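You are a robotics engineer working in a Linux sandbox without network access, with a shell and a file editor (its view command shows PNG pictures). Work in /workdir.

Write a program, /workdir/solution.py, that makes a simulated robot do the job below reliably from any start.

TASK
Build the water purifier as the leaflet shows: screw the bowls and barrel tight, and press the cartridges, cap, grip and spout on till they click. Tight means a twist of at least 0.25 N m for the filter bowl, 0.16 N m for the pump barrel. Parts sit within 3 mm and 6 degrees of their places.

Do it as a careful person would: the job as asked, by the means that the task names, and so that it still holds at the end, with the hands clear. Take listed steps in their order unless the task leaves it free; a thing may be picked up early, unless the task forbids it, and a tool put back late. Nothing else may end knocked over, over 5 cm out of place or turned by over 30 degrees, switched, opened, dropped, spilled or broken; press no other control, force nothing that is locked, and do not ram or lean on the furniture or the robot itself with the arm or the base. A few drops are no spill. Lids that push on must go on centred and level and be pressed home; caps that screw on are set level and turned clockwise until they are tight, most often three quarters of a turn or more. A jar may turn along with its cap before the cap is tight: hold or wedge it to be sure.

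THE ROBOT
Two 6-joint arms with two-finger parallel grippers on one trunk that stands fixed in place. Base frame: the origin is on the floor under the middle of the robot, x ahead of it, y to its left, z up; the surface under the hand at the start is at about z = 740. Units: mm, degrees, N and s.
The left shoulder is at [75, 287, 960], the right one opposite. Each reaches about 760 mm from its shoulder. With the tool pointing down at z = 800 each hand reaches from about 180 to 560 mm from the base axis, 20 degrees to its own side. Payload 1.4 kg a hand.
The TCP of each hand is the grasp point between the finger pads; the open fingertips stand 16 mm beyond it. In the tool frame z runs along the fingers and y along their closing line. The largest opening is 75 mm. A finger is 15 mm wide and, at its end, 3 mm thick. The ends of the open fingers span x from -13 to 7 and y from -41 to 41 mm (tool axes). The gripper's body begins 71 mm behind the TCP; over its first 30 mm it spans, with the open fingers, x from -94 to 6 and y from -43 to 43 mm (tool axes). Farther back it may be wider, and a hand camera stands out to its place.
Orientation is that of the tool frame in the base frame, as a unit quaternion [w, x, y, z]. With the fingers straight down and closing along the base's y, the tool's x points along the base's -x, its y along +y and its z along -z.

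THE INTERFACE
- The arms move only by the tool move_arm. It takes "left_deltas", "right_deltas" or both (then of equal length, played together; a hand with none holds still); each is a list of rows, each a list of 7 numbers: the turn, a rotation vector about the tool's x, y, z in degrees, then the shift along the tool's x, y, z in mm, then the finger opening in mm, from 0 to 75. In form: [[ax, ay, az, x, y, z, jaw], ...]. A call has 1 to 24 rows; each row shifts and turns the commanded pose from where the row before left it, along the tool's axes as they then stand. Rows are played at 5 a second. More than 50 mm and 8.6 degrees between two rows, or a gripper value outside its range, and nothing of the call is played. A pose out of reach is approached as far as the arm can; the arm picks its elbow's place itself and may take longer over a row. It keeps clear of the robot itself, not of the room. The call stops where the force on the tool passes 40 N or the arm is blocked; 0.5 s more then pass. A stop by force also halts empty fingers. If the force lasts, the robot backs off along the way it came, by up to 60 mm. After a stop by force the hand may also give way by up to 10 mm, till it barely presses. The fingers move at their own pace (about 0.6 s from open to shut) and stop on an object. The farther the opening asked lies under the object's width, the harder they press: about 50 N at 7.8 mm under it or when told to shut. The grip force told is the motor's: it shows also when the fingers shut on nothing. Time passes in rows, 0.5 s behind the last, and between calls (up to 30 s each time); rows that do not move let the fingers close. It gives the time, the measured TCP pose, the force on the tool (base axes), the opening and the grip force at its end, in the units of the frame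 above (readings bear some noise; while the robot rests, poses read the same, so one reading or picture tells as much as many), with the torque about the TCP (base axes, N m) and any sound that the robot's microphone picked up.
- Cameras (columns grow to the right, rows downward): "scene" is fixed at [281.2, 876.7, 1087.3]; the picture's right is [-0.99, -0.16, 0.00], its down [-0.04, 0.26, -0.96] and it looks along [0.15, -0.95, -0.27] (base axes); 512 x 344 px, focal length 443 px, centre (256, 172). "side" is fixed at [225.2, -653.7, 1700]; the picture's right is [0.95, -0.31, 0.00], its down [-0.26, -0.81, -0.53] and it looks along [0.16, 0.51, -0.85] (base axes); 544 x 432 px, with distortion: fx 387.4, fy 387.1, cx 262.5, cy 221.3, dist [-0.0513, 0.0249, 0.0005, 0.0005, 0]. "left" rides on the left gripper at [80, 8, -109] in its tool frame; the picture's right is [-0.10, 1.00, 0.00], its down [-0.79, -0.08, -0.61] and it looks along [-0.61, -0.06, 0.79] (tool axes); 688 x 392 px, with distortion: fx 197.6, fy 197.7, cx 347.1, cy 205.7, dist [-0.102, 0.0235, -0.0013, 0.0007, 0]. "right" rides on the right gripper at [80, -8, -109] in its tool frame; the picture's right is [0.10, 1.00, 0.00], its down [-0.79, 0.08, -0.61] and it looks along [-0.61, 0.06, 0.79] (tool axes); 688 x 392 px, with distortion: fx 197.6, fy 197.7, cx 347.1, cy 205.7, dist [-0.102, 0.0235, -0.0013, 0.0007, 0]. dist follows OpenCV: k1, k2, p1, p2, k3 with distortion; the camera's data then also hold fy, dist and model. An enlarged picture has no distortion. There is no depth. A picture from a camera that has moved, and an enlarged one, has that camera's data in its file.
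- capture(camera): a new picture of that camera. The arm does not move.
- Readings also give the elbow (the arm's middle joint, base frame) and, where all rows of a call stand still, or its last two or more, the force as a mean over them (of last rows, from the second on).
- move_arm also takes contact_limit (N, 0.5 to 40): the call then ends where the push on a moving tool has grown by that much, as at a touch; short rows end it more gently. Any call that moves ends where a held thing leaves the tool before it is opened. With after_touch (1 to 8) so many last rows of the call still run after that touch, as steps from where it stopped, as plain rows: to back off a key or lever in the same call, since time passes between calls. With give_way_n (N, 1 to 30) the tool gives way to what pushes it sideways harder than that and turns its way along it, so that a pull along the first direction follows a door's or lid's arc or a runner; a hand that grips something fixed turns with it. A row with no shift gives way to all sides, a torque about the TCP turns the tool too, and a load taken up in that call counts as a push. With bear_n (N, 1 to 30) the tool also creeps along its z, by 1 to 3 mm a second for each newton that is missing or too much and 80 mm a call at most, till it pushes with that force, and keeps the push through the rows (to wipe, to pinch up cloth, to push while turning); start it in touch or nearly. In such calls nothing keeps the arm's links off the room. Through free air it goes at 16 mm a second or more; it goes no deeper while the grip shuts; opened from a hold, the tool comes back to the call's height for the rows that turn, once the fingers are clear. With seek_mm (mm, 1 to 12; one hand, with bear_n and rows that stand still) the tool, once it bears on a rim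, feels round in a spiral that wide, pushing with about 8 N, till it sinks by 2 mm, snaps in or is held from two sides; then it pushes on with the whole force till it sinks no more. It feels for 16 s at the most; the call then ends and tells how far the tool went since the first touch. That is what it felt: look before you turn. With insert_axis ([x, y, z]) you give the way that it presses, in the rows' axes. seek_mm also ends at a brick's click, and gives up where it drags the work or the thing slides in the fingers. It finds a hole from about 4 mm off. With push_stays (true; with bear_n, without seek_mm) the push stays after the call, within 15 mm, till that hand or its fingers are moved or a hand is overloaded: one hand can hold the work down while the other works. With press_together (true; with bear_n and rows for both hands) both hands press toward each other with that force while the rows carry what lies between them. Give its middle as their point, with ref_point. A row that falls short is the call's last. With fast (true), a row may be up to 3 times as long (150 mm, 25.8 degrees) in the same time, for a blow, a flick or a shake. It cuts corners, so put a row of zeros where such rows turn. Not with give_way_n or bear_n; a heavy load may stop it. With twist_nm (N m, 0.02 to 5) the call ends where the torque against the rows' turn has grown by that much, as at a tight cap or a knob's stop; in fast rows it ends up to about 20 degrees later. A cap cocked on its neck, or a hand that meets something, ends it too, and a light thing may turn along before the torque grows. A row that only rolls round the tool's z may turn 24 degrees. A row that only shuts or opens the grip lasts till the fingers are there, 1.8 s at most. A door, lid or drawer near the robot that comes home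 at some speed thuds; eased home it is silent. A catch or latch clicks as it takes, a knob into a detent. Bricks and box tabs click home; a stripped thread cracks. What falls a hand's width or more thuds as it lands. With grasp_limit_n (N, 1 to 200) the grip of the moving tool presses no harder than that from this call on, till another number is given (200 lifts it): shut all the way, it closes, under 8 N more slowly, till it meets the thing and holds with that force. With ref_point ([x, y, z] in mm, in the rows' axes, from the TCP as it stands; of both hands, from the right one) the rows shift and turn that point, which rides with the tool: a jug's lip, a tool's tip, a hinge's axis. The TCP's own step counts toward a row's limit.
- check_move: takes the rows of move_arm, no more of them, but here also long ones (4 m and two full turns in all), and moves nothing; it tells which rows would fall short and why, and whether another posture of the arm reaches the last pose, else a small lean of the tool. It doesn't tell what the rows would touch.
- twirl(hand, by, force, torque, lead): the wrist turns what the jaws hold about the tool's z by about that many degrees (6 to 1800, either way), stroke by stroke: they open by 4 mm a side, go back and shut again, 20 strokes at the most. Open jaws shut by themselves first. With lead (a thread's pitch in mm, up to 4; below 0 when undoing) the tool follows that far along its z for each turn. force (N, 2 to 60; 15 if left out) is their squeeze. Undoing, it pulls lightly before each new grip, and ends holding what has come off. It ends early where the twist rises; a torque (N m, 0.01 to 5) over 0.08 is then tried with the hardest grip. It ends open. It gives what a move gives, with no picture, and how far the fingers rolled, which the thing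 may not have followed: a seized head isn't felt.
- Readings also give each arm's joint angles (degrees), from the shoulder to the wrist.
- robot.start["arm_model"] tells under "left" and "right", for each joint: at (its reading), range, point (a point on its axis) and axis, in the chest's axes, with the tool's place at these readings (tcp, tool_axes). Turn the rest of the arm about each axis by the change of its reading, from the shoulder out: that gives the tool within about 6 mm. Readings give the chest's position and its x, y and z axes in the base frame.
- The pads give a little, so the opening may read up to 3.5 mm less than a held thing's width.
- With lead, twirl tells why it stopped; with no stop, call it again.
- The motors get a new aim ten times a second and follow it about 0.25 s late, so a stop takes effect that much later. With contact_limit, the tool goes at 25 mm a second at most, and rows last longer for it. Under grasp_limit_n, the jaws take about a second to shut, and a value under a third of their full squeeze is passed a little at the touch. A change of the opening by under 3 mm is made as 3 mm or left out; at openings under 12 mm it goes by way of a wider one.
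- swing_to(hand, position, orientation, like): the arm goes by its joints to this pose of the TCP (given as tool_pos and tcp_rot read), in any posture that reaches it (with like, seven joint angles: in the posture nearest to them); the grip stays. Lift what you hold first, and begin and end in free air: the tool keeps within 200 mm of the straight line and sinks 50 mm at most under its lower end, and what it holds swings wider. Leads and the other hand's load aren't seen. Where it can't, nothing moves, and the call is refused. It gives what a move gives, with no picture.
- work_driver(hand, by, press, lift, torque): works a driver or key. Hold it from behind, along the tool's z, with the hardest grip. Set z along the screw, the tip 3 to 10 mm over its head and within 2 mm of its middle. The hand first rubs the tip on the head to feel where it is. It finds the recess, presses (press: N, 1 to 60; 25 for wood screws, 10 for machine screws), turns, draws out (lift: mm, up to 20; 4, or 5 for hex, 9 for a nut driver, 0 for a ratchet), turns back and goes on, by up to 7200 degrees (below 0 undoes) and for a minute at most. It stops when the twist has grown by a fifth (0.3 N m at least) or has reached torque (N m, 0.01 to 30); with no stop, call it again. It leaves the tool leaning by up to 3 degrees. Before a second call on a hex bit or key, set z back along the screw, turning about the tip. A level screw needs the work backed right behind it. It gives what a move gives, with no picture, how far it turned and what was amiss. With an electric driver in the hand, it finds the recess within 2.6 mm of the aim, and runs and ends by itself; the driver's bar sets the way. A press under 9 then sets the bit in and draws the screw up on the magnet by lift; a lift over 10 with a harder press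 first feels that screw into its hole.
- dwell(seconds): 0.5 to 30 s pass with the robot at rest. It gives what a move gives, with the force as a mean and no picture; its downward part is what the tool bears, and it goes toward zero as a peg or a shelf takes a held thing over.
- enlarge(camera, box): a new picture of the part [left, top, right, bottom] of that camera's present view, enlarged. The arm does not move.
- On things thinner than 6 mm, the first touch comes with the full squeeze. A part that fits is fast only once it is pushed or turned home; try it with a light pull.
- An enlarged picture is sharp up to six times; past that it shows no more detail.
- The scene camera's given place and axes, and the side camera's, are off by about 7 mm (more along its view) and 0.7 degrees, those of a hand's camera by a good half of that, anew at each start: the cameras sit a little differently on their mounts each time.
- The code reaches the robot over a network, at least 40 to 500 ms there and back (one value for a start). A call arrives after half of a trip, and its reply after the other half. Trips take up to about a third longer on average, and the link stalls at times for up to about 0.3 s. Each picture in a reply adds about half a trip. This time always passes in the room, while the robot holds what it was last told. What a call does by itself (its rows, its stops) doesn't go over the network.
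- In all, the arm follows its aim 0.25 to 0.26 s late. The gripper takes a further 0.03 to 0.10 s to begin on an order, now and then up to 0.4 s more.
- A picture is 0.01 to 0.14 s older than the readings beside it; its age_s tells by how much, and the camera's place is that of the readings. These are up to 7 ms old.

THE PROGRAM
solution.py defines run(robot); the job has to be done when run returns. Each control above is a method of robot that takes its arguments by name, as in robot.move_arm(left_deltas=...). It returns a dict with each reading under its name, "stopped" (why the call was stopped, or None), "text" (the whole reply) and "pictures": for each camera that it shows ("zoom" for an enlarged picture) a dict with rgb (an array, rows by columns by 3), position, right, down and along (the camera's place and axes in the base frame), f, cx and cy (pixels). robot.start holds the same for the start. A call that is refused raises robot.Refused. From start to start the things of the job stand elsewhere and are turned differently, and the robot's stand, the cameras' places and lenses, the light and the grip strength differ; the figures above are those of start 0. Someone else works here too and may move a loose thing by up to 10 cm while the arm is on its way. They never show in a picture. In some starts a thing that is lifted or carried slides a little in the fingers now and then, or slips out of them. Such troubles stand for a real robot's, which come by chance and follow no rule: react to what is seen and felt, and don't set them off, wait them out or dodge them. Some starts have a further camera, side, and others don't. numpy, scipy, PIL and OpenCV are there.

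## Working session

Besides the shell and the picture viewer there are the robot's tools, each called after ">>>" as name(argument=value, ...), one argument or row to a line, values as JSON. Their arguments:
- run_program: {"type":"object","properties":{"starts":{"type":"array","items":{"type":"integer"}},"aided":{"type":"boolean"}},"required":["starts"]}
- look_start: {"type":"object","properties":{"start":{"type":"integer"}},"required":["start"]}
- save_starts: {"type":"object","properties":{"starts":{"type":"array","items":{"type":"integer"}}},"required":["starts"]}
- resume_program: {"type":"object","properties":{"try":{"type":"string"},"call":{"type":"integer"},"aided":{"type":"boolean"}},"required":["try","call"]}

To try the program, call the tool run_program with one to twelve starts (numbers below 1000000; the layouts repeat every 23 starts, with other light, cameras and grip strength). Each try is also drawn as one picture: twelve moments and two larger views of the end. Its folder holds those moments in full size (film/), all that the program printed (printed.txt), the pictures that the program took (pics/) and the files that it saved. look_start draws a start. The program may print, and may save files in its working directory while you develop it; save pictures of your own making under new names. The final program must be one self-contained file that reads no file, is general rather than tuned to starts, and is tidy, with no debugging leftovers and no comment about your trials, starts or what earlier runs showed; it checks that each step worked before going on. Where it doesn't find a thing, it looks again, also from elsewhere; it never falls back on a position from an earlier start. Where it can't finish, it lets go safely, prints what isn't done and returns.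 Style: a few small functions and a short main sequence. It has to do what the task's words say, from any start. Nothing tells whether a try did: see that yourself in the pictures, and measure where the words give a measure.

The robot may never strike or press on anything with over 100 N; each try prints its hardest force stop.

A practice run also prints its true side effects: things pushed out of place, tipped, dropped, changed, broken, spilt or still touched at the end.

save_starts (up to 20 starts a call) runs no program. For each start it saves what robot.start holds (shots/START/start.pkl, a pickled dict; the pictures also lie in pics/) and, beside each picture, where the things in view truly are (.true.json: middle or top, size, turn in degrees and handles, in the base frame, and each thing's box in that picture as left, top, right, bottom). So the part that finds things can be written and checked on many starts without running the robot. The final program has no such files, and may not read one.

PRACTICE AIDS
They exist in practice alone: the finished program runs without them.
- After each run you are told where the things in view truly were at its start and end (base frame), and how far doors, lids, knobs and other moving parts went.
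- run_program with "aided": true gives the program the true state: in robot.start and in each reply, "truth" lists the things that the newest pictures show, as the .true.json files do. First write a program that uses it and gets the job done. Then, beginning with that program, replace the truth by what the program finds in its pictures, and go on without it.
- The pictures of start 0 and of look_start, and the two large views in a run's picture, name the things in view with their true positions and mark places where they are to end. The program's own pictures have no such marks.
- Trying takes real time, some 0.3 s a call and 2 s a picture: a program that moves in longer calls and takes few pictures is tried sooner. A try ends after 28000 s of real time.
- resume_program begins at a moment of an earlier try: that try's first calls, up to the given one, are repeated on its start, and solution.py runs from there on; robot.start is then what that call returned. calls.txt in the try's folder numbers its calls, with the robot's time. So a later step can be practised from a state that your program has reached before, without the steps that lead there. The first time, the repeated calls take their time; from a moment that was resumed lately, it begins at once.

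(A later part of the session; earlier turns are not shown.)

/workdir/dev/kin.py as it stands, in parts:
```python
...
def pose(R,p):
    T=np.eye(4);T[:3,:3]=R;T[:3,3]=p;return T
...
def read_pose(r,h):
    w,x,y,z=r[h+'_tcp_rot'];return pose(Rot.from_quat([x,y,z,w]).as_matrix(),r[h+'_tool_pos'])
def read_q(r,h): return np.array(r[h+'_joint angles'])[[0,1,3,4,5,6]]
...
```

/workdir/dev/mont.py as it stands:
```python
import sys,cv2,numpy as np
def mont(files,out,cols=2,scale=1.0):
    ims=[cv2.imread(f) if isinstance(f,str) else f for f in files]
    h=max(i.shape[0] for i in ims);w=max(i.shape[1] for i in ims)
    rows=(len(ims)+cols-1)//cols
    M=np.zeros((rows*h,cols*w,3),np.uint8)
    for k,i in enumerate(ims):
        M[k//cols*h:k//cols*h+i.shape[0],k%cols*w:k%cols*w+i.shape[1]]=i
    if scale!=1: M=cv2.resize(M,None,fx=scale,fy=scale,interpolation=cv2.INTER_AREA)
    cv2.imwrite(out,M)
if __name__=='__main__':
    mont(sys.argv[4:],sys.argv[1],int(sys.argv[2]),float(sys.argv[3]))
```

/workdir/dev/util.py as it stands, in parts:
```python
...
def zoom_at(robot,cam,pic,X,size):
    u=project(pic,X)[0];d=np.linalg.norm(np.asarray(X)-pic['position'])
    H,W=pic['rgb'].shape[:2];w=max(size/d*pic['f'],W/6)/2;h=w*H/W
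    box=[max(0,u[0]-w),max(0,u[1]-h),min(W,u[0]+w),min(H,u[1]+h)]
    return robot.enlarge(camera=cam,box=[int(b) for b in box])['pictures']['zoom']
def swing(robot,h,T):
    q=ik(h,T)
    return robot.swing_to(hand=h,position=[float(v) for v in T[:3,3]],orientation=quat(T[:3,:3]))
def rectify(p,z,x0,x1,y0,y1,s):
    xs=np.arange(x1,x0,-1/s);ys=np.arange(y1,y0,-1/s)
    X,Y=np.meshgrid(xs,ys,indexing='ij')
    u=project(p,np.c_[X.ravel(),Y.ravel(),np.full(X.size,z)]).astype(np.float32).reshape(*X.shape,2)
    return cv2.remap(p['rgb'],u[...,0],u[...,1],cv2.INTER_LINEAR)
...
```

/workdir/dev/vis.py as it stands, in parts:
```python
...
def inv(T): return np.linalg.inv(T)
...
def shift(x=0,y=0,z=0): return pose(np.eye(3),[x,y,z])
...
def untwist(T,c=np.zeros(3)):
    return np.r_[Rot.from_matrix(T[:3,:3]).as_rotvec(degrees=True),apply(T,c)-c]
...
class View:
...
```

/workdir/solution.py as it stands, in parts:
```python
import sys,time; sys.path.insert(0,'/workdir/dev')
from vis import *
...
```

View /workdir/tmp/m1.png

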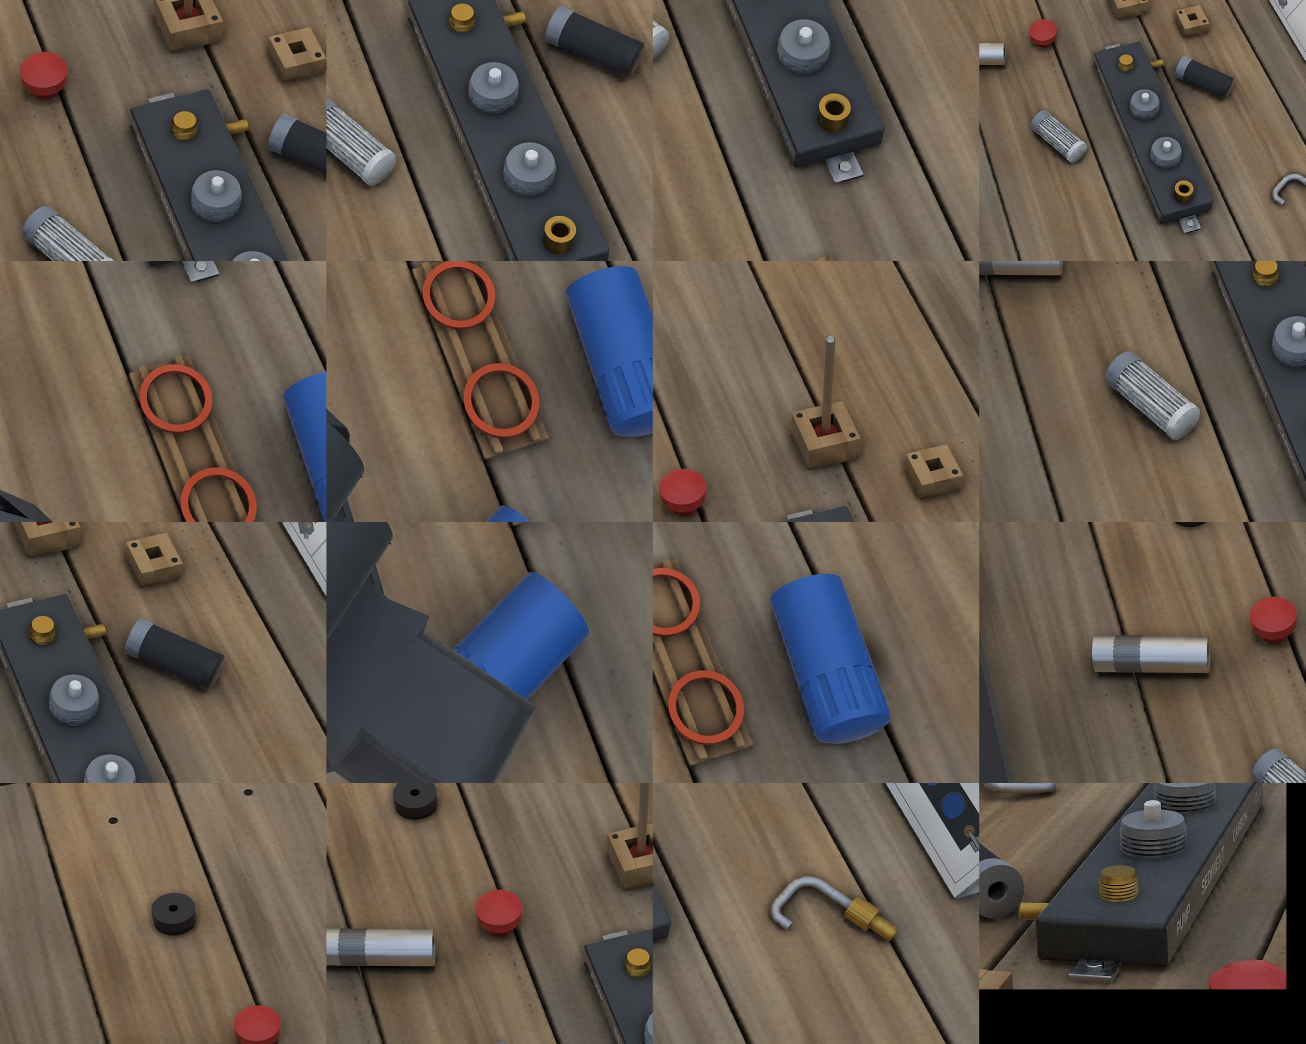

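```bash
cd /workdir; cut -c1-200 runs/009_start1/printed.txt | head -32; cat > tmp/sp.py <<'E'
import sys; sys.path.insert(0,'/workdir/dev')
from util import *
from mont import mont
import json
ims=[]
for k in range(15):
    d=pickle.load(open(f'shots/{k}/start.pkl','rb'))
    best=None
    for c in ('side','left','right','scene'):
        for t in json.load(open(f'shots/{k}/pics/000_{c}.true.json'))['things']:
            if 'spout' in t['name']:
                b=t['box'];a=(b[2]-b[0])*(b[3]-b[1])*(3 if c=='side' else 1)
                if best is None or a>best[0]: best=(a,c,t)
    if best is None: print(k,'none');continue
    _,c,t=best;p=d['pictures'][c];x,y,_=t['centre']
    im=rectify(p,747,x-80,x+80,y-80,y+80,1.3)[...,::-1].copy();cv2.putText(im,f"{k} {c} {t['yaw']}",(3,14),0,.5,(0,255,255));ims.append(im)
    print(k,d['chest position'],t['centre'],t['yaw'],t['tilt'])
mont(ims,'tmp/m1.png',5)
E
python3 tmp/sp.py
```

```text
 cmd 0.0 q [ 0.18 -0.66 -0.76  0.55 -0.22 -0.21] lag [-0.18  0.66  0.76 -0.55  0.22  0.21] F [-0.6, -0.4, 1.2] [0.0, -0.01, 0.04]
 cmd 0.3 q [ 0.25 -0.47  0.08  0.42 -0.14 -0.21] lag [ 0.05  0.77  0.22 -0.12  0.44  0.51] F [0.4, 1.6, 1.1] [-0.04, 0.06, 0.04]
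 cmd 0.6 q [ 0.37 -0.31  0.38  0.37  0.26  0.28] lag [0.23 0.91 0.22 0.23 0.34 0.32] F [1.4, -0.2, 1.2] [-0.08, 0.03, -0.01]
 cmd 0.9 q [0.54 0.05 0.62 0.65 0.34 0.51] lag [0.36 0.85 0.28 0.25 0.56 0.39] F [0.4, -1.2, 0.9] [-0.03, 0.01, 0.03]
 cmd 1.2 q [0.96 0.36 0.88 0.84 0.9  0.67] lag [0.24 0.84 0.32 0.36 0.3  0.53] F [-1.9, -1.1, 0.3] [-0.01, -0.05, 0.02]
 cmd 1.5 q [1.14 0.86 1.09 1.07 0.89 1.08] lag [0.36 0.64 0.41 0.43 0.61 0.42] F [-2.1, -1.5, 1.1] [0.03, -0.04, 0.06]
 cmd 1.8 q [1.43 1.2  1.35 1.51 1.21 1.34] lag [0.37 0.6  0.45 0.29 0.59 0.46] F [1.8, 0.6, 1.2] [-0.03, -0.01, 0.02]
 cmd 2.1 q [1.91 1.37 1.62 1.79 1.78 1.55] lag [0.19 0.73 0.48 0.31 0.32 0.55] F [2.2, -0.4, 0.4] [0.02, -0.03, 0.05]
 cmd 2.4 q [2.31 1.58 2.21 1.81 2.28 2.11] lag [0.09 0.82 0.19 0.59 0.12 0.29] F [-0.9, -1.5, 0.0] [0.03, -0.04, 0.07]
hold cmd 2.4 q [2.25 1.56 2.23 1.79 2.1  2.  ] lag [0.15 0.84 0.17 0.61 0.3  0.4 ] F [0.2, -0.4, 0.5] [0.01, -0.07, 0.06]
 cmd 2.1 q [2.09 1.57 2.1  2.03 2.12 1.95] lag [ 0.01  0.53  0.    0.07 -0.02  0.15] F [0.8, -0.1, 0.6] [0.0, 0.03, -0.05]
 cmd 1.8 q [1.99 1.56 2.17 1.96 2.09 1.98] lag [-0.19  0.24 -0.37 -0.16 -0.29 -0.18] F [-1.3, -1.2, -1.2] [-0.01, 0.0, 0.01]
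 cmd 1.5 q [1.73 1.5  2.15 1.79 1.87 1.79] lag [-0.23 -0.   -0.65 -0.29 -0.37 -0.29] F [0.7, 1.0, 0.1] [-0.01, 0.04, -0.03]
 cmd 1.2 q [1.46 1.54 1.69 1.41 1.59 1.41] lag [-0.26 -0.34 -0.49 -0.21 -0.39 -0.21] F [1.1, 0.9, -0.7] [-0.01, 0.12, 0.0]
 cmd 0.9 q [1.26 1.52 1.7  0.88 1.33 1.51] lag [-0.36 -0.62 -0.8   0.02 -0.43 -0.61] F [1.9, 0.7, 0.2] [-0.05, 0.06, 0.04]
 cmd 0.6 q [0.83 1.44 1.57 0.81 0.9  0.97] lag [-0.23 -0.84 -0.97 -0.21 -0.3  -0.37] F [-0.9, -0.3, -0.8] [0.0, -0.02, -0.03]
 cmd 0.3 q [0.41 1.41 0.96 0.68 0.65 0.55] lag [-0.11 -1.11 -0.66 -0.38 -0.35 -0.25] F [-0.3, 0.2, -1.4] [0.02, 0.02, -0.05]
 cmd 0.0 q [ 0.12  0.86  0.93 -0.13  0.38  0.26] lag [-0.12 -0.86 -0.93  0.13 -0.38 -0.26] F [0.9, 0.0, -1.2] [-0.07, 0.01, -0.04]
 cmd -0.3 q [-0.07  0.73  0.42 -0.02  0.26  0.17] lag [-0.23 -1.03 -0.72 -0.28 -0.56 -0.47] F [0.5, 0.6, -2.4] [0.03, -0.01, -0.06]
 cmd -0.6 q [-0.38  0.49 -0.36 -0.   -0.   -0.11] lag [-0.22 -1.09 -0.24 -0.6  -0.6  -0.49] F [1.8, 1.7, -1.3] [0.0, 0.06, -0.07]
 cmd -0.9 q [-0.55  0.23 -0.43 -0.33 -0.19 -0.14] lag [-0.35 -1.13 -0.47 -0.57 -0.71 -0.76] F [1.2, 1.4, -1.0] [-0.01, 0.05, -0.09]
 cmd -1.2 q [-0.87 -0.2  -0.32 -0.8  -0.52 -0.41] lag [-0.33 -1.   -0.88 -0.4  -0.68 -0.79] F [-0.1, 0.3, -1.7] [0.0, 0.07, -0.06]
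Traceback (most recent call last):
  File "solution.py", line 19, in run
    step(np.ones(6)*4,n,0,f'n{n}');step(-np.ones(6)*4,n,0,f'n{n}')
    ~~~~^^^^^^^^^^^^^^^^^^^^^^^^^^
  File "solution.py", line 11, in step
    r=robot.move_arm(right_deltas=rows([fk(h,q) for q in qs]))Traceback (most recent call last):
  File "/workdir/tmp/sp.py", line 12, in <module>
    b=t['box'];a=(b[2]-b[0])*(b[3]-b[1])*(3 if c=='side' else 1)
      ~^^^^^^^
KeyError: 'box'
```

View /workdir/tmp/m1.png

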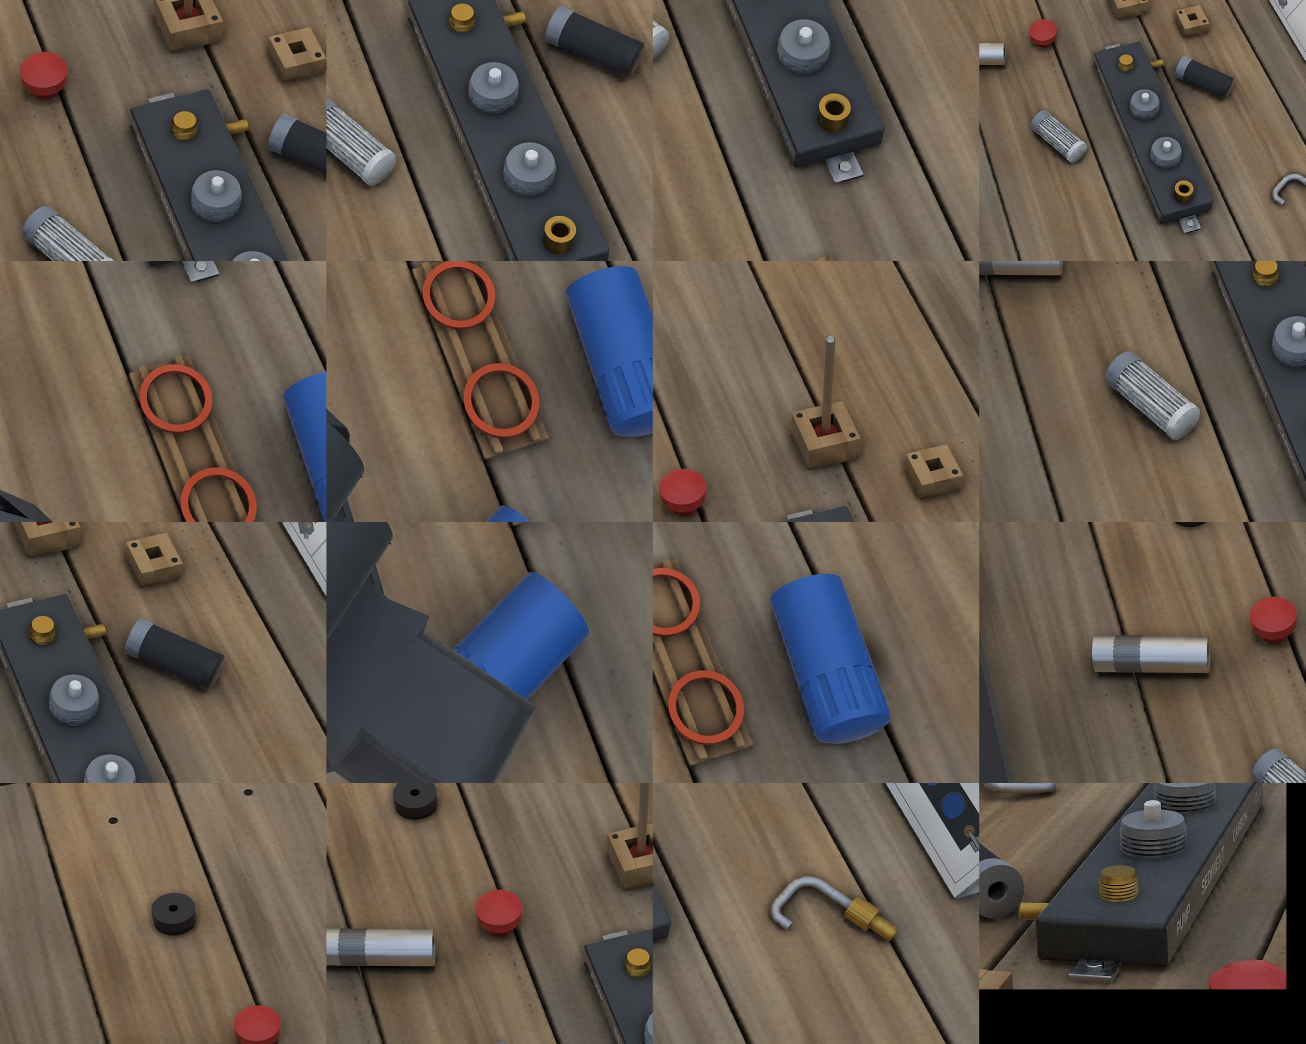

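```bash
cd /workdir; sed -i "s/if 'spout' in t\['name'\]:/if 'spout' in t['name'] and 'box' in t:/" tmp/sp.py; python3 tmp/sp.py; python3 - <<'E'
import sys; sys.path.insert(0,'/workdir/dev')
from vis import *
np.set_printoptions(precision=3)
for s in (0,5):
  B,log=pickle.load(open(f'runs/006_start{s}/log.pkl','rb'))
  for h in SIDE:
    D=[];M=[];M2=[]
    for e in log:
        if e['h']!=h: continue
        T=read_pose(e['r'],h);Tq=fk(h,read_q(e['r'],h));C=View(e['zoom']).T
        D.append(untwist(inv(Tq)@T));M.append(inv(T)@C);M2.append(inv(Tq)@C)
    print(s,h,np.mean(D,0),np.std(D,0),'\n  cam|pose',np.std([untwist(m@inv(M[0])) for m in M],0),'cam|q',np.std([untwist(m@inv(M2[0])) for m in M2],0))
print({k:v for k,v in e['zoom'].items() if k!='rgb'}); print({k:v for k,v in e['r'].items() if k.startswith('right')})
E
```

```text
0 [-0.0, 0.1, 960.2] [672.0, -201.0, 747.0] -150.0 91
1 [0.0, 0.0, 959.9] [426.0, 53.0, 747.0] 78.0 91
2 [0.1, 0.2, 960.1] [592.0, 306.0, 747.0] -20.0 91
3 [-0.1, 0.0, 960.1] [369.0, 370.0, 747.0] 109.0 91
4 [0.0, 0.0, 960.1] [317.0, 209.0, 747.0] -147.0 91
5 [-0.1, 0.0, 959.8] [673.0, 195.0, 747.0] 173.0 91
6 [-0.0, 0.1, 960.0] [582.0, -28.0, 747.0] -17.0 91
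7 [-0.2, 0.2, 959.9] [379.0, 79.0, 747.0] 42.0 91
8 [-0.2, -0.0, 960.0] [490.0, 414.0, 747.0] -3.0 91
9 [-0.1, 0.1, 960.0] [431.0, 31.0, 747.0] 133.0 91
10 [0.0, -0.0, 960.0] [258.0, 62.0, 747.0] -139.0 91
11 [-0.0, 0.2, 959.9] [362.0, 42.0, 747.0] 177.0 91
12 [0.2, 0.0, 960.2] [671.0, -184.0, 747.0] 146.0 91
13 [-0.2, -0.0, 959.9] [344.0, -91.0, 747.0] -58.0 91
14 [-0.0, -0.1, 960.0] [697.0, 31.0, 747.0] -88.0 91
0 left [-0.009 -0.002  0.005 -0.063  0.017  0.094] [0.062 0.061 0.052 0.211 0.183 0.186] 
  cam|pose [0.052 0.077 0.053 0.191 0.163 0.165] cam|q [0.046 0.068 0.034 0.226 0.238 0.273]
0 right [ 0.008 -0.003 -0.022 -0.031 -0.121  0.021] [0.054 0.04  0.048 0.232 0.258 0.179] 
  cam|pose [0.053 0.041 0.036 0.118 0.189 0.197] cam|q [0.067 0.031 0.041 0.237 0.323 0.196]
5 left [ 0.017 -0.005 -0.011 -0.038 -0.038  0.016] [0.066 0.047 0.043 0.266 0.213 0.244] 
  cam|pose [0.047 0.047 0.036 0.135 0.154 0.155] cam|q [0.04  0.041 0.037 0.23  0.228 0.218]
5 right [ 0.01   0.014  0.015  0.08   0.047 -0.101] [0.061 0.078 0.048 0.29  0.266 0.16 ] 
  cam|pose [0.044 0.061 0.032 0.152 0.13  0.131] cam|q [0.035 0.058 0.042 0.205 0.227 0.212]
{'position': array([ 378.7,  -64.7, 1035.3]), 'right': array([0.473, 0.88 , 0.029]), 'down': array([ 0.636, -0.365,  0.68 ]), 'along': array([ 0.609, -0.303, -0.733]), 'f': 330.4, 'cx': 299.9, 'cy': 353.6, 'age_s': 0.04}
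{'right_tool_pos': [460.2, -106.0, 933.7], 'right_tcp_rot': [0.046, 0.291, 0.955, 0.006], 'right_contact_force': [-4.3, -2.1, 0.0], 'right_mean force': [-3.82, -1.64, -1.26], 'right_ft_torque': [0.02, -0.03, 0.06], 'right_finger_gap': 75.1, 'right_grip_force': 0.1, 'right_joint angles': [22.2, 42.3, 0.0, 56.6, 76.5, 92.8, 56.0], 'right_elbow': [243.0, -225.1, 1154.9]}
```

View /workdir/tmp/m1.png

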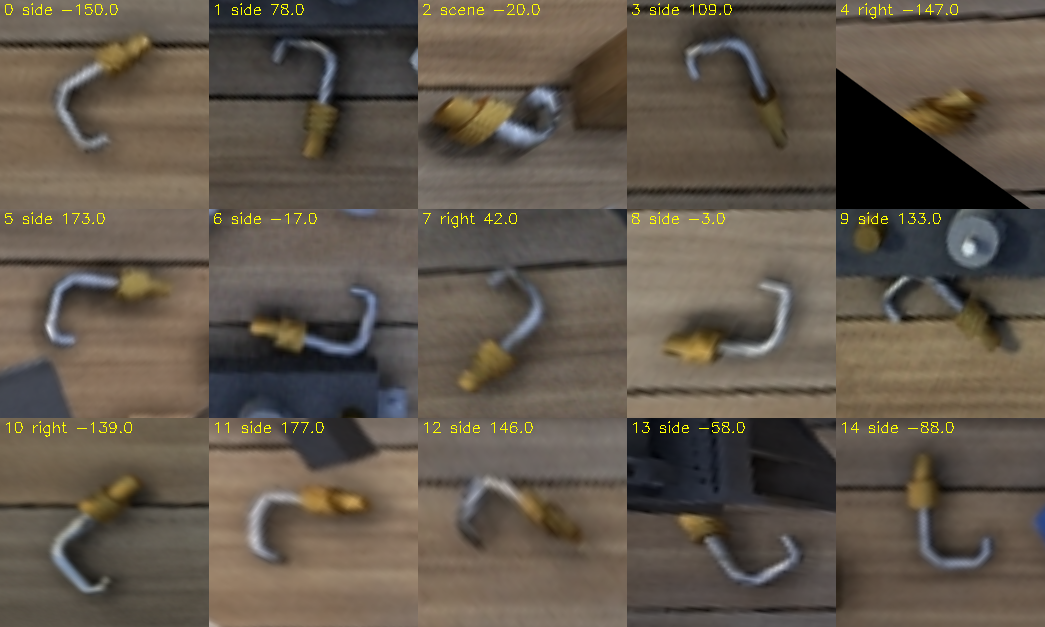

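```bash
cd /workdir; ls runs/002_start0/pics runs/004_start0/pics runs/005_start0/pics | tr '\n' ' '; python3 dev/mont.py tmp/m1.png 5 0.35 runs/004_start0/pics/*zoom.png runs/002_start0/pics/*zoom.png
```

```text
runs/002_start0/pics: 000_left.json 000_left.png 000_right.json 000_right.png 000_scene.json 000_scene.png 000_side.json 000_side.png 001_zoom.json 001_zoom.png 002_zoom.json 002_zoom.png 003_zoom.json 003_zoom.png 004_zoom.json 004_zoom.png 005_zoom.json 005_zoom.png  runs/004_start0/pics: 000_left.json 000_left.png 000_right.json 000_right.png 000_scene.json 000_scene.png 000_side.json 000_side.png 010_left.json 010_left.png 011_zoom.json 011_zoom.png 012_zoom.json 012_zoom.png  runs/005_start0/pics: 000_left.json 000_left.png 000_right.json 000_right.png 000_scene.json 000_scene.png 000_side.json 000_side.png 002_left.json 002_left.png 003_zoom.json 003_zoom.png 004_zoom.json 004_zoom.png 005_zoom.json 005_zoom.png 006_zoom.json 006_zoom.png 007_zoom.json 007_zoom.png 008_zoom.json 008_zoom.png 009_zoom.json 009_zoom.png 011_left.json 011_left.png 012_zoom.json 012_zoom.png 013_zoom.json 013_zoom.png 014_zoom.json 014_zoom.png 015_zoom.json 015_zoom.png 016_zoom.json 016_zoom.png 017_zoom.json 017_zoom.png 018_zoom.json 018_zoom.png 020_zoom.json 020_zoom.png 
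```

View /workdir/tmp/m1.png

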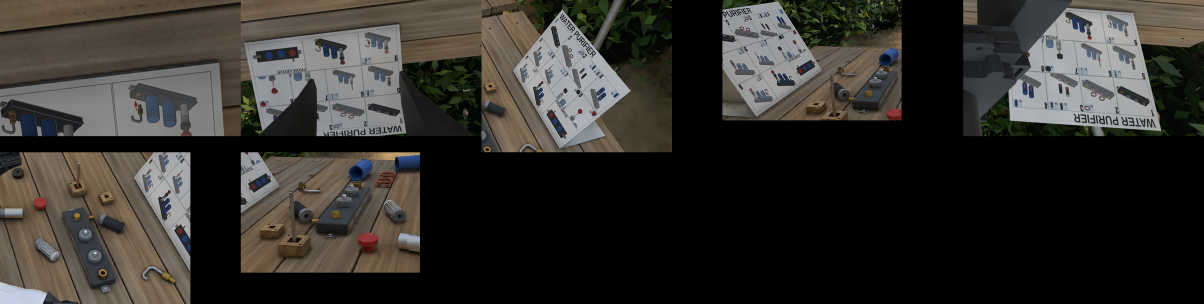

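```bash
cd /workdir; python3 - <<'E'
import cv2,sys
sys.path.insert(0,'dev')
from mont import mont
import glob
f=sorted(glob.glob('runs/005_start0/pics/*zoom.png'))
mont([cv2.imread(x)[::-1,::-1] for x in f],'tmp/m1.png',4,0.42)
E
```

```text
(no output)
```

View /workdir/tmp/m1.png

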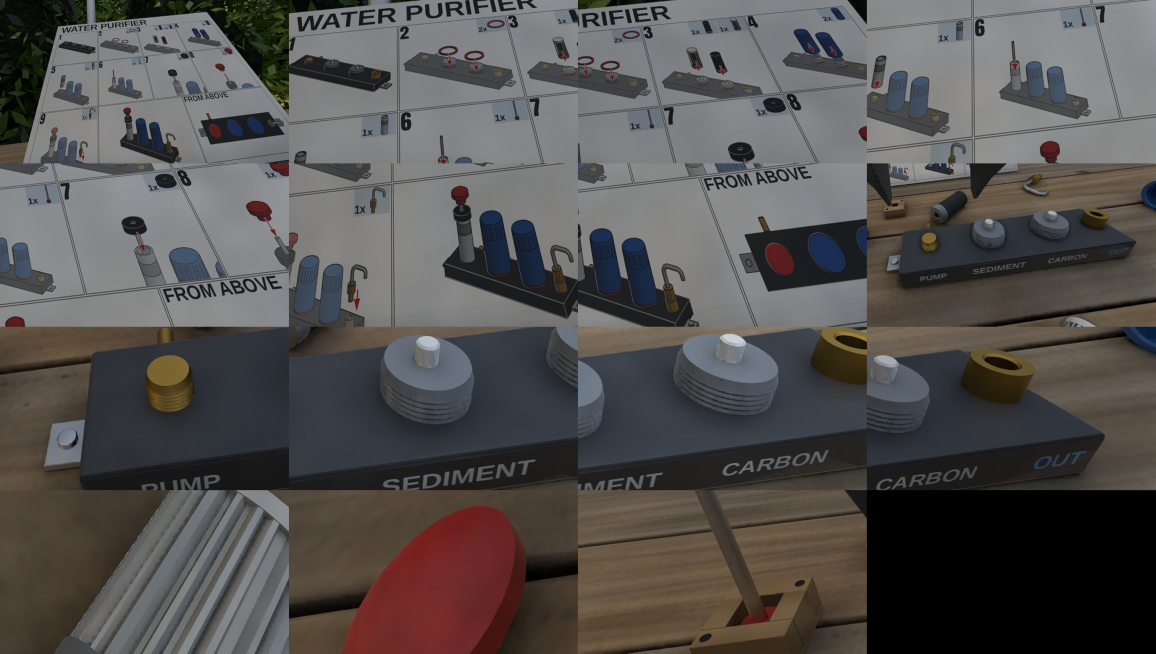

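```bash
cd /workdir
cat > solution.py <<'E'
import sys,time; sys.path.insert(0,'/workdir/dev')
from vis import *
def rows(Ts,jaw=75): return [[float(v) for v in np.r_[untwist(inv(a)@b),jaw]] for a,b in zip(Ts,Ts[1:])]
def run(robot):
    h='right';rng=np.random.default_rng(0);log=[]
    T0=pose(rz(25)@ry(-45)@DOWN,[500,-90,930]);qc=ik(h,T0);q0=qc.copy()
    r=swing(robot,h,T0);q=ik(h,read_pose(r,h))
    def play(qs,tag,goal):
        nonlocal qc,q
        r=robot.move_arm(right_deltas=rows([fk(h,x) for x in [qc]+list(qs)]));qc=qs[-1];qp=q
        q=ik(h,read_pose(r,h));log.append(dict(tag=tag,qc=qc,q=q,qp=qp,goal=goal,F=r['right_contact_force'],t=r['time_s']))
    for n in (2,5):
        for k in range(10):
            g=q0+rng.choice([-1,1],6)*rng.uniform(1.5,2.6,6)*(1 if k%2 else -1)
            play([qc+(g-qc)*(i+1)/n for i in range(n)],f'plain{n}',g)
    L=np.array([e['qc']-e['q'] for e in log]);S=np.array([np.where(abs(e['q']-e['qp'])>.5,np.sign(e['q']-e['qp']),0) for e in log])
    F=np.zeros(6);Bs=np.zeros(6)
    for j in range(6):
        m=S[:,j]!=0;F[j],Bs[j]=np.polyfit(S[m,j],L[m,j],1)
    print('F',F,'bias',Bs)
    for tag,amps in (('d1',[1.6,-1.3,1.05,-.8,.55,-.3,0]),('d2',[1.5,1.5,-1.2,-1.2,.9,.9,-.6,-.6,.3,.3,0]),('d3',[2.4,-2.1,1.8,-1.6,1.4,-1.2,1.,-.8,.6,-.4,.2,0])):
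        for k in range(8):
            g=ik(h,shift(*rng.normal(0,3,3))@T0)
            play([g+Bs+a*F for a in amps],tag,g)
    for k in range(10):
        g=ik(h,shift(*rng.normal(0,3,3))@T0)
        for it in range(3):
            play([g+Bs+F*np.clip((g-q)/.15,-1,1)]*2,f'ff{it}',g)
    z=robot.enlarge(camera='right',box=[250,0,450,200])['pictures']['zoom'];print(z['rgb'].shape,z['f'],z['cx'],z['cy'])
    z=robot.enlarge(camera='right',box=[300,0,400,200])['pictures']['zoom'];print(z['rgb'].shape,z['f'],z['cx'],z['cy'])
    pickle.dump(log,open('log.pkl','wb'))
    for tag in('d1','d2','d3','ff0','ff1','ff2'):
        E=np.array([np.r_[e['q']-e['goal'],fk(h,e['q'])[:3,3]-fk(h,e['goal'])[:3,3]] for e in log if e['tag']==tag])
        print(tag,'mean',E.mean(0)[6:],'sd',E.std(0))
E
```

```text
(no output)
```

>>> run_program(
  starts=[1,5,10],
)

```text
start 1: the program crashed; ended at 67 s after 38 calls; force stops 0; side effects: none; picture: runs/010_start1/film.png
truly, at the start (base frame, mm): bowl seal middle [450.0, -188.0, 752.0], turned -90.0 degrees; bowl seal middle [450.0, -272.0, 752.0], turned -90.0 degrees; pump piston middle [560.0, 310.0, 806.0], turned -90.0 degrees; sediment cartridge middle [422.0, -71.0, 756.0], turned 31.0 degrees; carbon cartridge middle [568.0, -220.0, 756.0], turned -117.0 degrees; filter bowl middle [622.0, 120.0, 767.0], turned -17.0 degrees; filter bowl middle [630.0, 9.0, 767.0], turned 8.0 degrees; pump barrel middle [521.0, 251.0, 756.0], turned -17.0 degrees; barrel cap middle [369.0, 370.0, 747.0], turned -33.0 degrees; pump grip middle [512.0, 403.0, 755.0], turned 12.0 degrees; purifier spout middle [426.0, 53.0, 747.0], turned 78.0 degrees
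truly, at the end (base frame, mm): bowl seal middle [450.0, -188.0, 752.0], turned -90.0 degrees; bowl seal middle [450.0, -272.0, 752.0], turned -90.0 degrees; pump piston middle [560.0, 310.0, 806.0], turned -90.0 degrees; sediment cartridge middle [422.0, -71.0, 756.0], turned 31.0 degrees; carbon cartridge middle [568.0, -220.0, 756.0], turned -117.0 degrees; filter bowl middle [622.0, 120.0, 767.0], turned -17.0 degrees; filter bowl middle [630.0, 9.0, 767.0], turned 8.0 degrees; pump barrel middle [521.0, 251.0, 756.0], turned -17.0 degrees; barrel cap middle [369.0, 370.0, 747.0], turned -33.0 degrees; pump grip middle [512.0, 403.0, 755.0], turned 12.0 degrees; purifier spout middle [426.0, 53.0, 747.0], turned 78.0 degrees; leaflet middle [860.0, 65.0, 873.0], turned -85.0 degrees
F [0.23 0.76 0.53 0.56 0.51 0.42] bias [ 0.08 -0.08 -0.14 -0.02  0.03  0.12]
Traceback (most recent call last):
  File "solution.py", line 24, in run
    play([g+Bs+a*F for a in amps],tag,g)
    ~~~~^^^^^^^^^^^^^^^^^^^^^^^^^^^^^^^^
  File "solution.py", line 10, in play
    r=robot.move_arm(right_deltas=rows([fk(h,x) for x in [qc]+list(qs)]));qc=qs[-1];qp=q
Refused: row 2 steps farther than a row can; nothing moved

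start 5: the program crashed; ended at 83 s after 38 calls; force stops 0; side effects: none; picture: runs/010_start5/film.png
truly, at the start (base frame, mm): bowl seal middle [450.0, -338.0, 752.0], turned -90.0 degrees; bowl seal middle [450.0, -422.0, 752.0], turned -90.0 degrees; pump piston middle [560.0, 160.0, 806.0], turned -90.0 degrees; sediment cartridge middle [617.0, -194.0, 756.0], turned 6.0 degrees; carbon cartridge middle [322.0, -473.0, 756.0], turned -34.0 degrees; filter bowl middle [651.0, -330.0, 767.0], turned -155.0 degrees; filter bowl middle [520.0, -407.0, 767.0], turned -119.0 degrees; pump barrel middle [627.0, -66.0, 756.0], turned 81.0 degrees; barrel cap middle [424.0, -63.0, 747.0], turned 99.0 degrees; pump grip middle [455.0, 377.0, 755.0], turned 132.0 degrees; purifier spout middle [673.0, 195.0, 747.0], turned 173.0 degrees
truly, at the end (base frame, mm): bowl seal middle [450.0, -338.0, 752.0], turned -90.0 degrees; bowl seal middle [450.0, -422.0, 752.0], turned -90.0 degrees; pump piston middle [560.0, 160.0, 806.0], turned -90.0 degrees; sediment cartridge middle [617.0, -194.0, 756.0], turned 6.0 degrees; carbon cartridge middle [322.0, -473.0, 756.0], turned -34.0 degrees; filter bowl middle [651.0, -330.0, 767.0], turned -155.0 degrees; filter bowl middle [520.0, -407.0, 767.0], turned -119.0 degrees; pump barrel middle [627.0, -66.0, 756.0], turned 81.0 degrees; barrel cap middle [424.0, -63.0, 747.0], turned 99.0 degrees; pump grip middle [455.0, 377.0, 755.0], turned 132.0 degrees; purifier spout middle [673.0, 195.0, 747.0], turned 173.0 degrees; leaflet middle [868.0, -40.0, 873.0], turned -89.0 degrees
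F [0.27 0.93 0.44 0.36 0.62 0.4 ] bias [ 0.05 -0.07 -0.29 -0.04  0.04 -0.12]
Traceback (most recent call last):
  File "solution.py", line 24, in run
    play([g+Bs+a*F for a in amps],tag,g)
    ~~~~^^^^^^^^^^^^^^^^^^^^^^^^^^^^^^^^
  File "solution.py", line 10, in play
    r=robot.move_arm(right_deltas=rows([fk(h,x) for x in [qc]+list(qs)]));qc=qs[-1];qp=q
Refused: row 2 steps farther than a row can; nothing moved

start 10: the program ran to its end; ended at 129 s after 77 calls; force stops 0; side effects: none; picture: runs/010_start10/film.png
truly, at the start (base frame, mm): bowl seal middle [450.0, -388.0, 752.0], turned -90.0 degrees; bowl seal middle [450.0, -472.0, 752.0], turned -90.0 degrees; pump piston middle [560.0, 110.0, 806.0], turned -90.0 degrees; sediment cartridge middle [443.0, -284.0, 757.0], turned -151.0 degrees; carbon cartridge middle [695.0, -203.0, 756.0], turned -69.0 degrees; filter bowl middle [697.0, -58.0, 767.0], turned 90.0 degrees; filter bowl middle [287.0, -362.0, 767.0], turned 11.0 degrees; pump barrel middle [598.0, -16.0, 756.0], turned 12.0 degrees; barrel cap middle [396.0, 55.0, 747.0], turned 13.0 degrees; pump grip middle [526.0, 284.0, 755.0], turned 149.0 degrees; purifier spout middle [258.0, 62.0, 747.0], turned -139.0 degrees
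truly, at the end (base frame, mm): bowl seal middle [450.0, -388.0, 752.0], turned -90.0 degrees; bowl seal middle [450.0, -472.0, 752.0], turned -90.0 degrees; pump piston middle [560.0, 110.0, 806.0], turned -90.0 degrees; sediment cartridge middle [443.0, -284.0, 757.0], turned -151.0 degrees; carbon cartridge middle [695.0, -203.0, 756.0], turned -69.0 degrees; filter bowl middle [697.0, -58.0, 767.0], turned 90.0 degrees; filter bowl middle [287.0, -362.0, 767.0], turned 11.0 degrees; pump barrel middle [598.0, -16.0, 756.0], turned 12.0 degrees; barrel cap middle [396.0, 55.0, 747.0], turned 13.0 degrees; pump grip middle [526.0, 284.0, 755.0], turned 149.0 degrees; purifier spout middle [258.0, 62.0, 747.0], turned -139.0 degrees; leaflet middle [849.0, -69.0, 873.0], turned -87.0 degrees
F [0.2  0.58 0.46 0.47 0.68 0.49] bias [ 0.13  0.02 -0.11  0.11  0.07  0.03]
(389, 688, 3) 344.8 338.8 398.5
(389, 688, 3) 348.0 338.6 398.6
d1 mean [-0.96 -0.56 -1.38] sd [0.22 0.28 0.2  0.18 0.15 0.16 0.79 1.69 1.34]
d2 mean [-0.42 -0.21 -2.57] sd [0.06 0.35 0.32 0.17 0.17 0.12 1.39 0.29 1.71]
d3 mean [-0.95 -0.33 -2.02] sd [0.11 0.13 0.2  0.19 0.15 0.03 0.4  1.07 0.84]
ff0 mean [-0.72  0.11 -1.69] sd [0.14 0.35 0.41 0.3  0.21 0.12 1.47 1.17 2.43]
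ff1 mean [-0.66  0.03 -1.31] sd [0.13 0.27 0.32 0.21 0.3  0.11 1.33 0.9  1.44]
ff2 mean [-0.38  0.22 -0.91] sd [0.13 0.19 0.16 0.19 0.21 0.07 1.02 0.8  1.46]
```

```bash
cd /workdir; python3 - <<'E'
import sys; sys.path.insert(0,'/workdir/dev')
from vis import *
log=pickle.load(open('runs/010_start10/log.pkl','rb'))
for e in log[-18:]: print(e['tag'],'want',e['goal']-e['qp'],'did',e['q']-e['qp'],'lag',e['qc']-e['q'])
for e in log[10:20]: print(e['tag'],'did',e['q']-e['qp'],'lag',e['qc']-e['q'],e['F'])
print(np.diff([e['t'] for e in log])[-5:])
E
```

```text
ff0 want [-1.38 -0.68  0.68  0.11 -1.1  -0.92] did [-1.24 -0.12  0.68  0.22 -1.13 -0.72] lag [-0.21 -1.11  0.36  0.35 -0.58 -0.66]
ff1 want [-0.14 -0.56  0.   -0.11  0.03 -0.2 ] did [-0.11 -0.12 -0.05 -0.3   0.06 -0.31] lag [-0.09 -1.   -0.05 -0.04  0.2  -0.36]
ff2 want [-0.03 -0.44  0.05  0.19 -0.03  0.1 ] did [ 0.05 -0.08  0.12  0.11  0.02  0.07] lag [ 0.   -0.92 -0.01  0.67 -0.1   0.39]
ff0 want [ 0.54  0.43 -0.96  0.19  0.39  0.48] did [ 0.55 -0.08  0.12 -0.05  0.47  0.59] lag [ 0.33  1.11 -1.65  0.83  0.67  0.39]
ff1 want [-0.    0.51 -1.08  0.25 -0.07 -0.12] did [-0.07  0.09 -0.22  0.23 -0.26 -0.2 ] lag [ 0.19  1.02 -1.43  0.59 -0.08 -0.27]
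ff2 want [ 0.07  0.42 -0.86  0.01  0.19  0.09] did [ 0.11  0.32 -0.67 -0.09  0.5   0.24] lag [ 0.18  0.7  -0.76  0.25  0.43  0.15]
ff0 want [-0.86 -0.54  0.84 -0.3  -0.89 -0.73] did [-0.84 -0.39  1.59 -1.14 -1.1  -0.87] lag [-0.09 -0.71 -0.39  0.49 -0.4  -0.32]
ff1 want [-0.02 -0.15 -0.75  0.84  0.21  0.14] did [ 0.15  0.02 -0.76  1.2   0.64  0.43] lag [-0.07 -0.72 -0.56  0.23  0.31  0.19]
ff2 want [-0.17 -0.17  0.01 -0.35 -0.43 -0.29] did [-0.11 -0.12  0.19 -1.03 -0.49 -0.38] lag [-0.14 -0.61 -0.24  0.32 -0.55 -0.37]
ff0 want [ 0.34  2.24 -3.38  1.59  0.35  0.38] did [ 0.24  2.01 -3.13  1.45  0.58  0.42] lag [ 0.43  0.82 -0.82  0.73  0.51  0.47]
ff1 want [ 0.1   0.22 -0.25  0.15 -0.23 -0.04] did [ 0.06  0.29 -0.47  0.52 -0.59 -0.06] lag [ 0.31  0.53 -0.35  0.19 -0.25 -0.09]
ff2 want [ 0.04 -0.07  0.22 -0.38  0.36  0.02] did [-0.03 -0.11  0.27 -0.48  0.72  0.04] lag [ 0.26 -0.21  0.3  -0.25  0.39  0.06]
ff0 want [ 0.05 -2.94  3.51 -0.48 -0.38 -0.04] did [ 0.05 -2.62  3.66 -0.57 -0.72  0.01] lag [ 0.19 -0.88  0.21 -0.26 -0.27 -0.14]
ff1 want [-0.01 -0.32 -0.15  0.09  0.34 -0.05] did [ 0.11  0.02 -0.08  0.11  0.87 -0.12] lag [-0.   -0.9  -0.63  0.38  0.22 -0.06]
ff2 want [-0.12 -0.34 -0.07 -0.02 -0.53  0.07] did [-0.2  -0.07  0.06 -0.05 -0.89  0.16] lag [ 0.04 -0.83 -0.44  0.08 -0.25  0.16]
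ff0 want [-0.09  0.82 -0.7  -0.48  0.24 -0.21] did [-0.03  0.86 -1.16 -0.17  0.54 -0.16] lag [-0.04  0.56 -0.11 -0.67  0.45 -0.5 ]
ff1 want [-0.05 -0.04  0.46 -0.31 -0.3  -0.04] did [-0.08  0.03  0.25 -0.43 -0.67 -0.07] lag [ 0.09 -0.2   0.56 -0.24 -0.24 -0.09]
ff2 want [ 0.03 -0.07  0.21  0.11  0.37  0.03] did [ 0.09 -0.05  0.14  0.04  0.53  0.02] lag [ 0.1  -0.28  0.43  0.54  0.58  0.11]
plain5 did [-0.27 -0.09 -0.27 -3.2  -0.83  0.09] lag [-0.18 -0.66 -0.8  -0.56 -0.51  0.3 ] [-2.7, -0.7, -1.3]
plain5 did [ 0.15  3.85 -0.13 -0.78  0.17 -4.18] lag [-0.26  0.58  0.09 -0.22 -0.1  -0.53] [-0.8, -0.5, 1.1]
plain5 did [ 0.25 -0.04  0.5  -0.57  3.41 -0.35] lag [ 0.34  0.4  -0.14  0.11  0.53 -0.18] [0.7, 0.0, 0.2]
plain5 did [-0.16 -3.11 -0.28  3.51  0.01  0.23] lag [ 0.15 -0.75 -0.9   1.05  0.25  0.35] [3.2, 1.8, -1.2]
plain5 did [ 3.4  -0.34  3.7   0.87  0.09  3.46] lag [ 0.45 -0.59  0.07  0.45  0.49  0.47] [3.4, 1.2, 0.5]
plain5 did [-3.91  0.12 -3.4   0.44  0.28  0.08] lag [-0.01 -0.47 -0.74 -0.22  0.53  0.23] [0.9, 1.3, -0.9]
plain5 did [ 0.27  2.54  3.68 -3.62 -3.03 -0.05] lag [-0.13  0.85  0.1  -0.27 -0.77  0.2 ] [1.5, 1.6, 2.6]
plain5 did [-0.29 -0.05  0.25 -0.31  2.3   0.3 ] lag [ 0.02  0.58 -0.11 -0.01  0.75  0.29] [-1.9, -0.2, -0.6]
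plain5 did [ 4.24  0.01 -0.14  0.14 -2.3  -3.04] lag [ 0.16  0.73  0.03 -1.05 -0.93 -0.52] [-1.6, -0.3, -0.3]
plain5 did [ 0.42  0.5   0.07 -0.66 -0.86 -0.4 ] lag [ 0.36  0.83 -0.25 -0.47 -0.53 -0.57] [-2.4, -1.5, -0.5]
[1.1 1.1 1.1 1.2 1.1]
```

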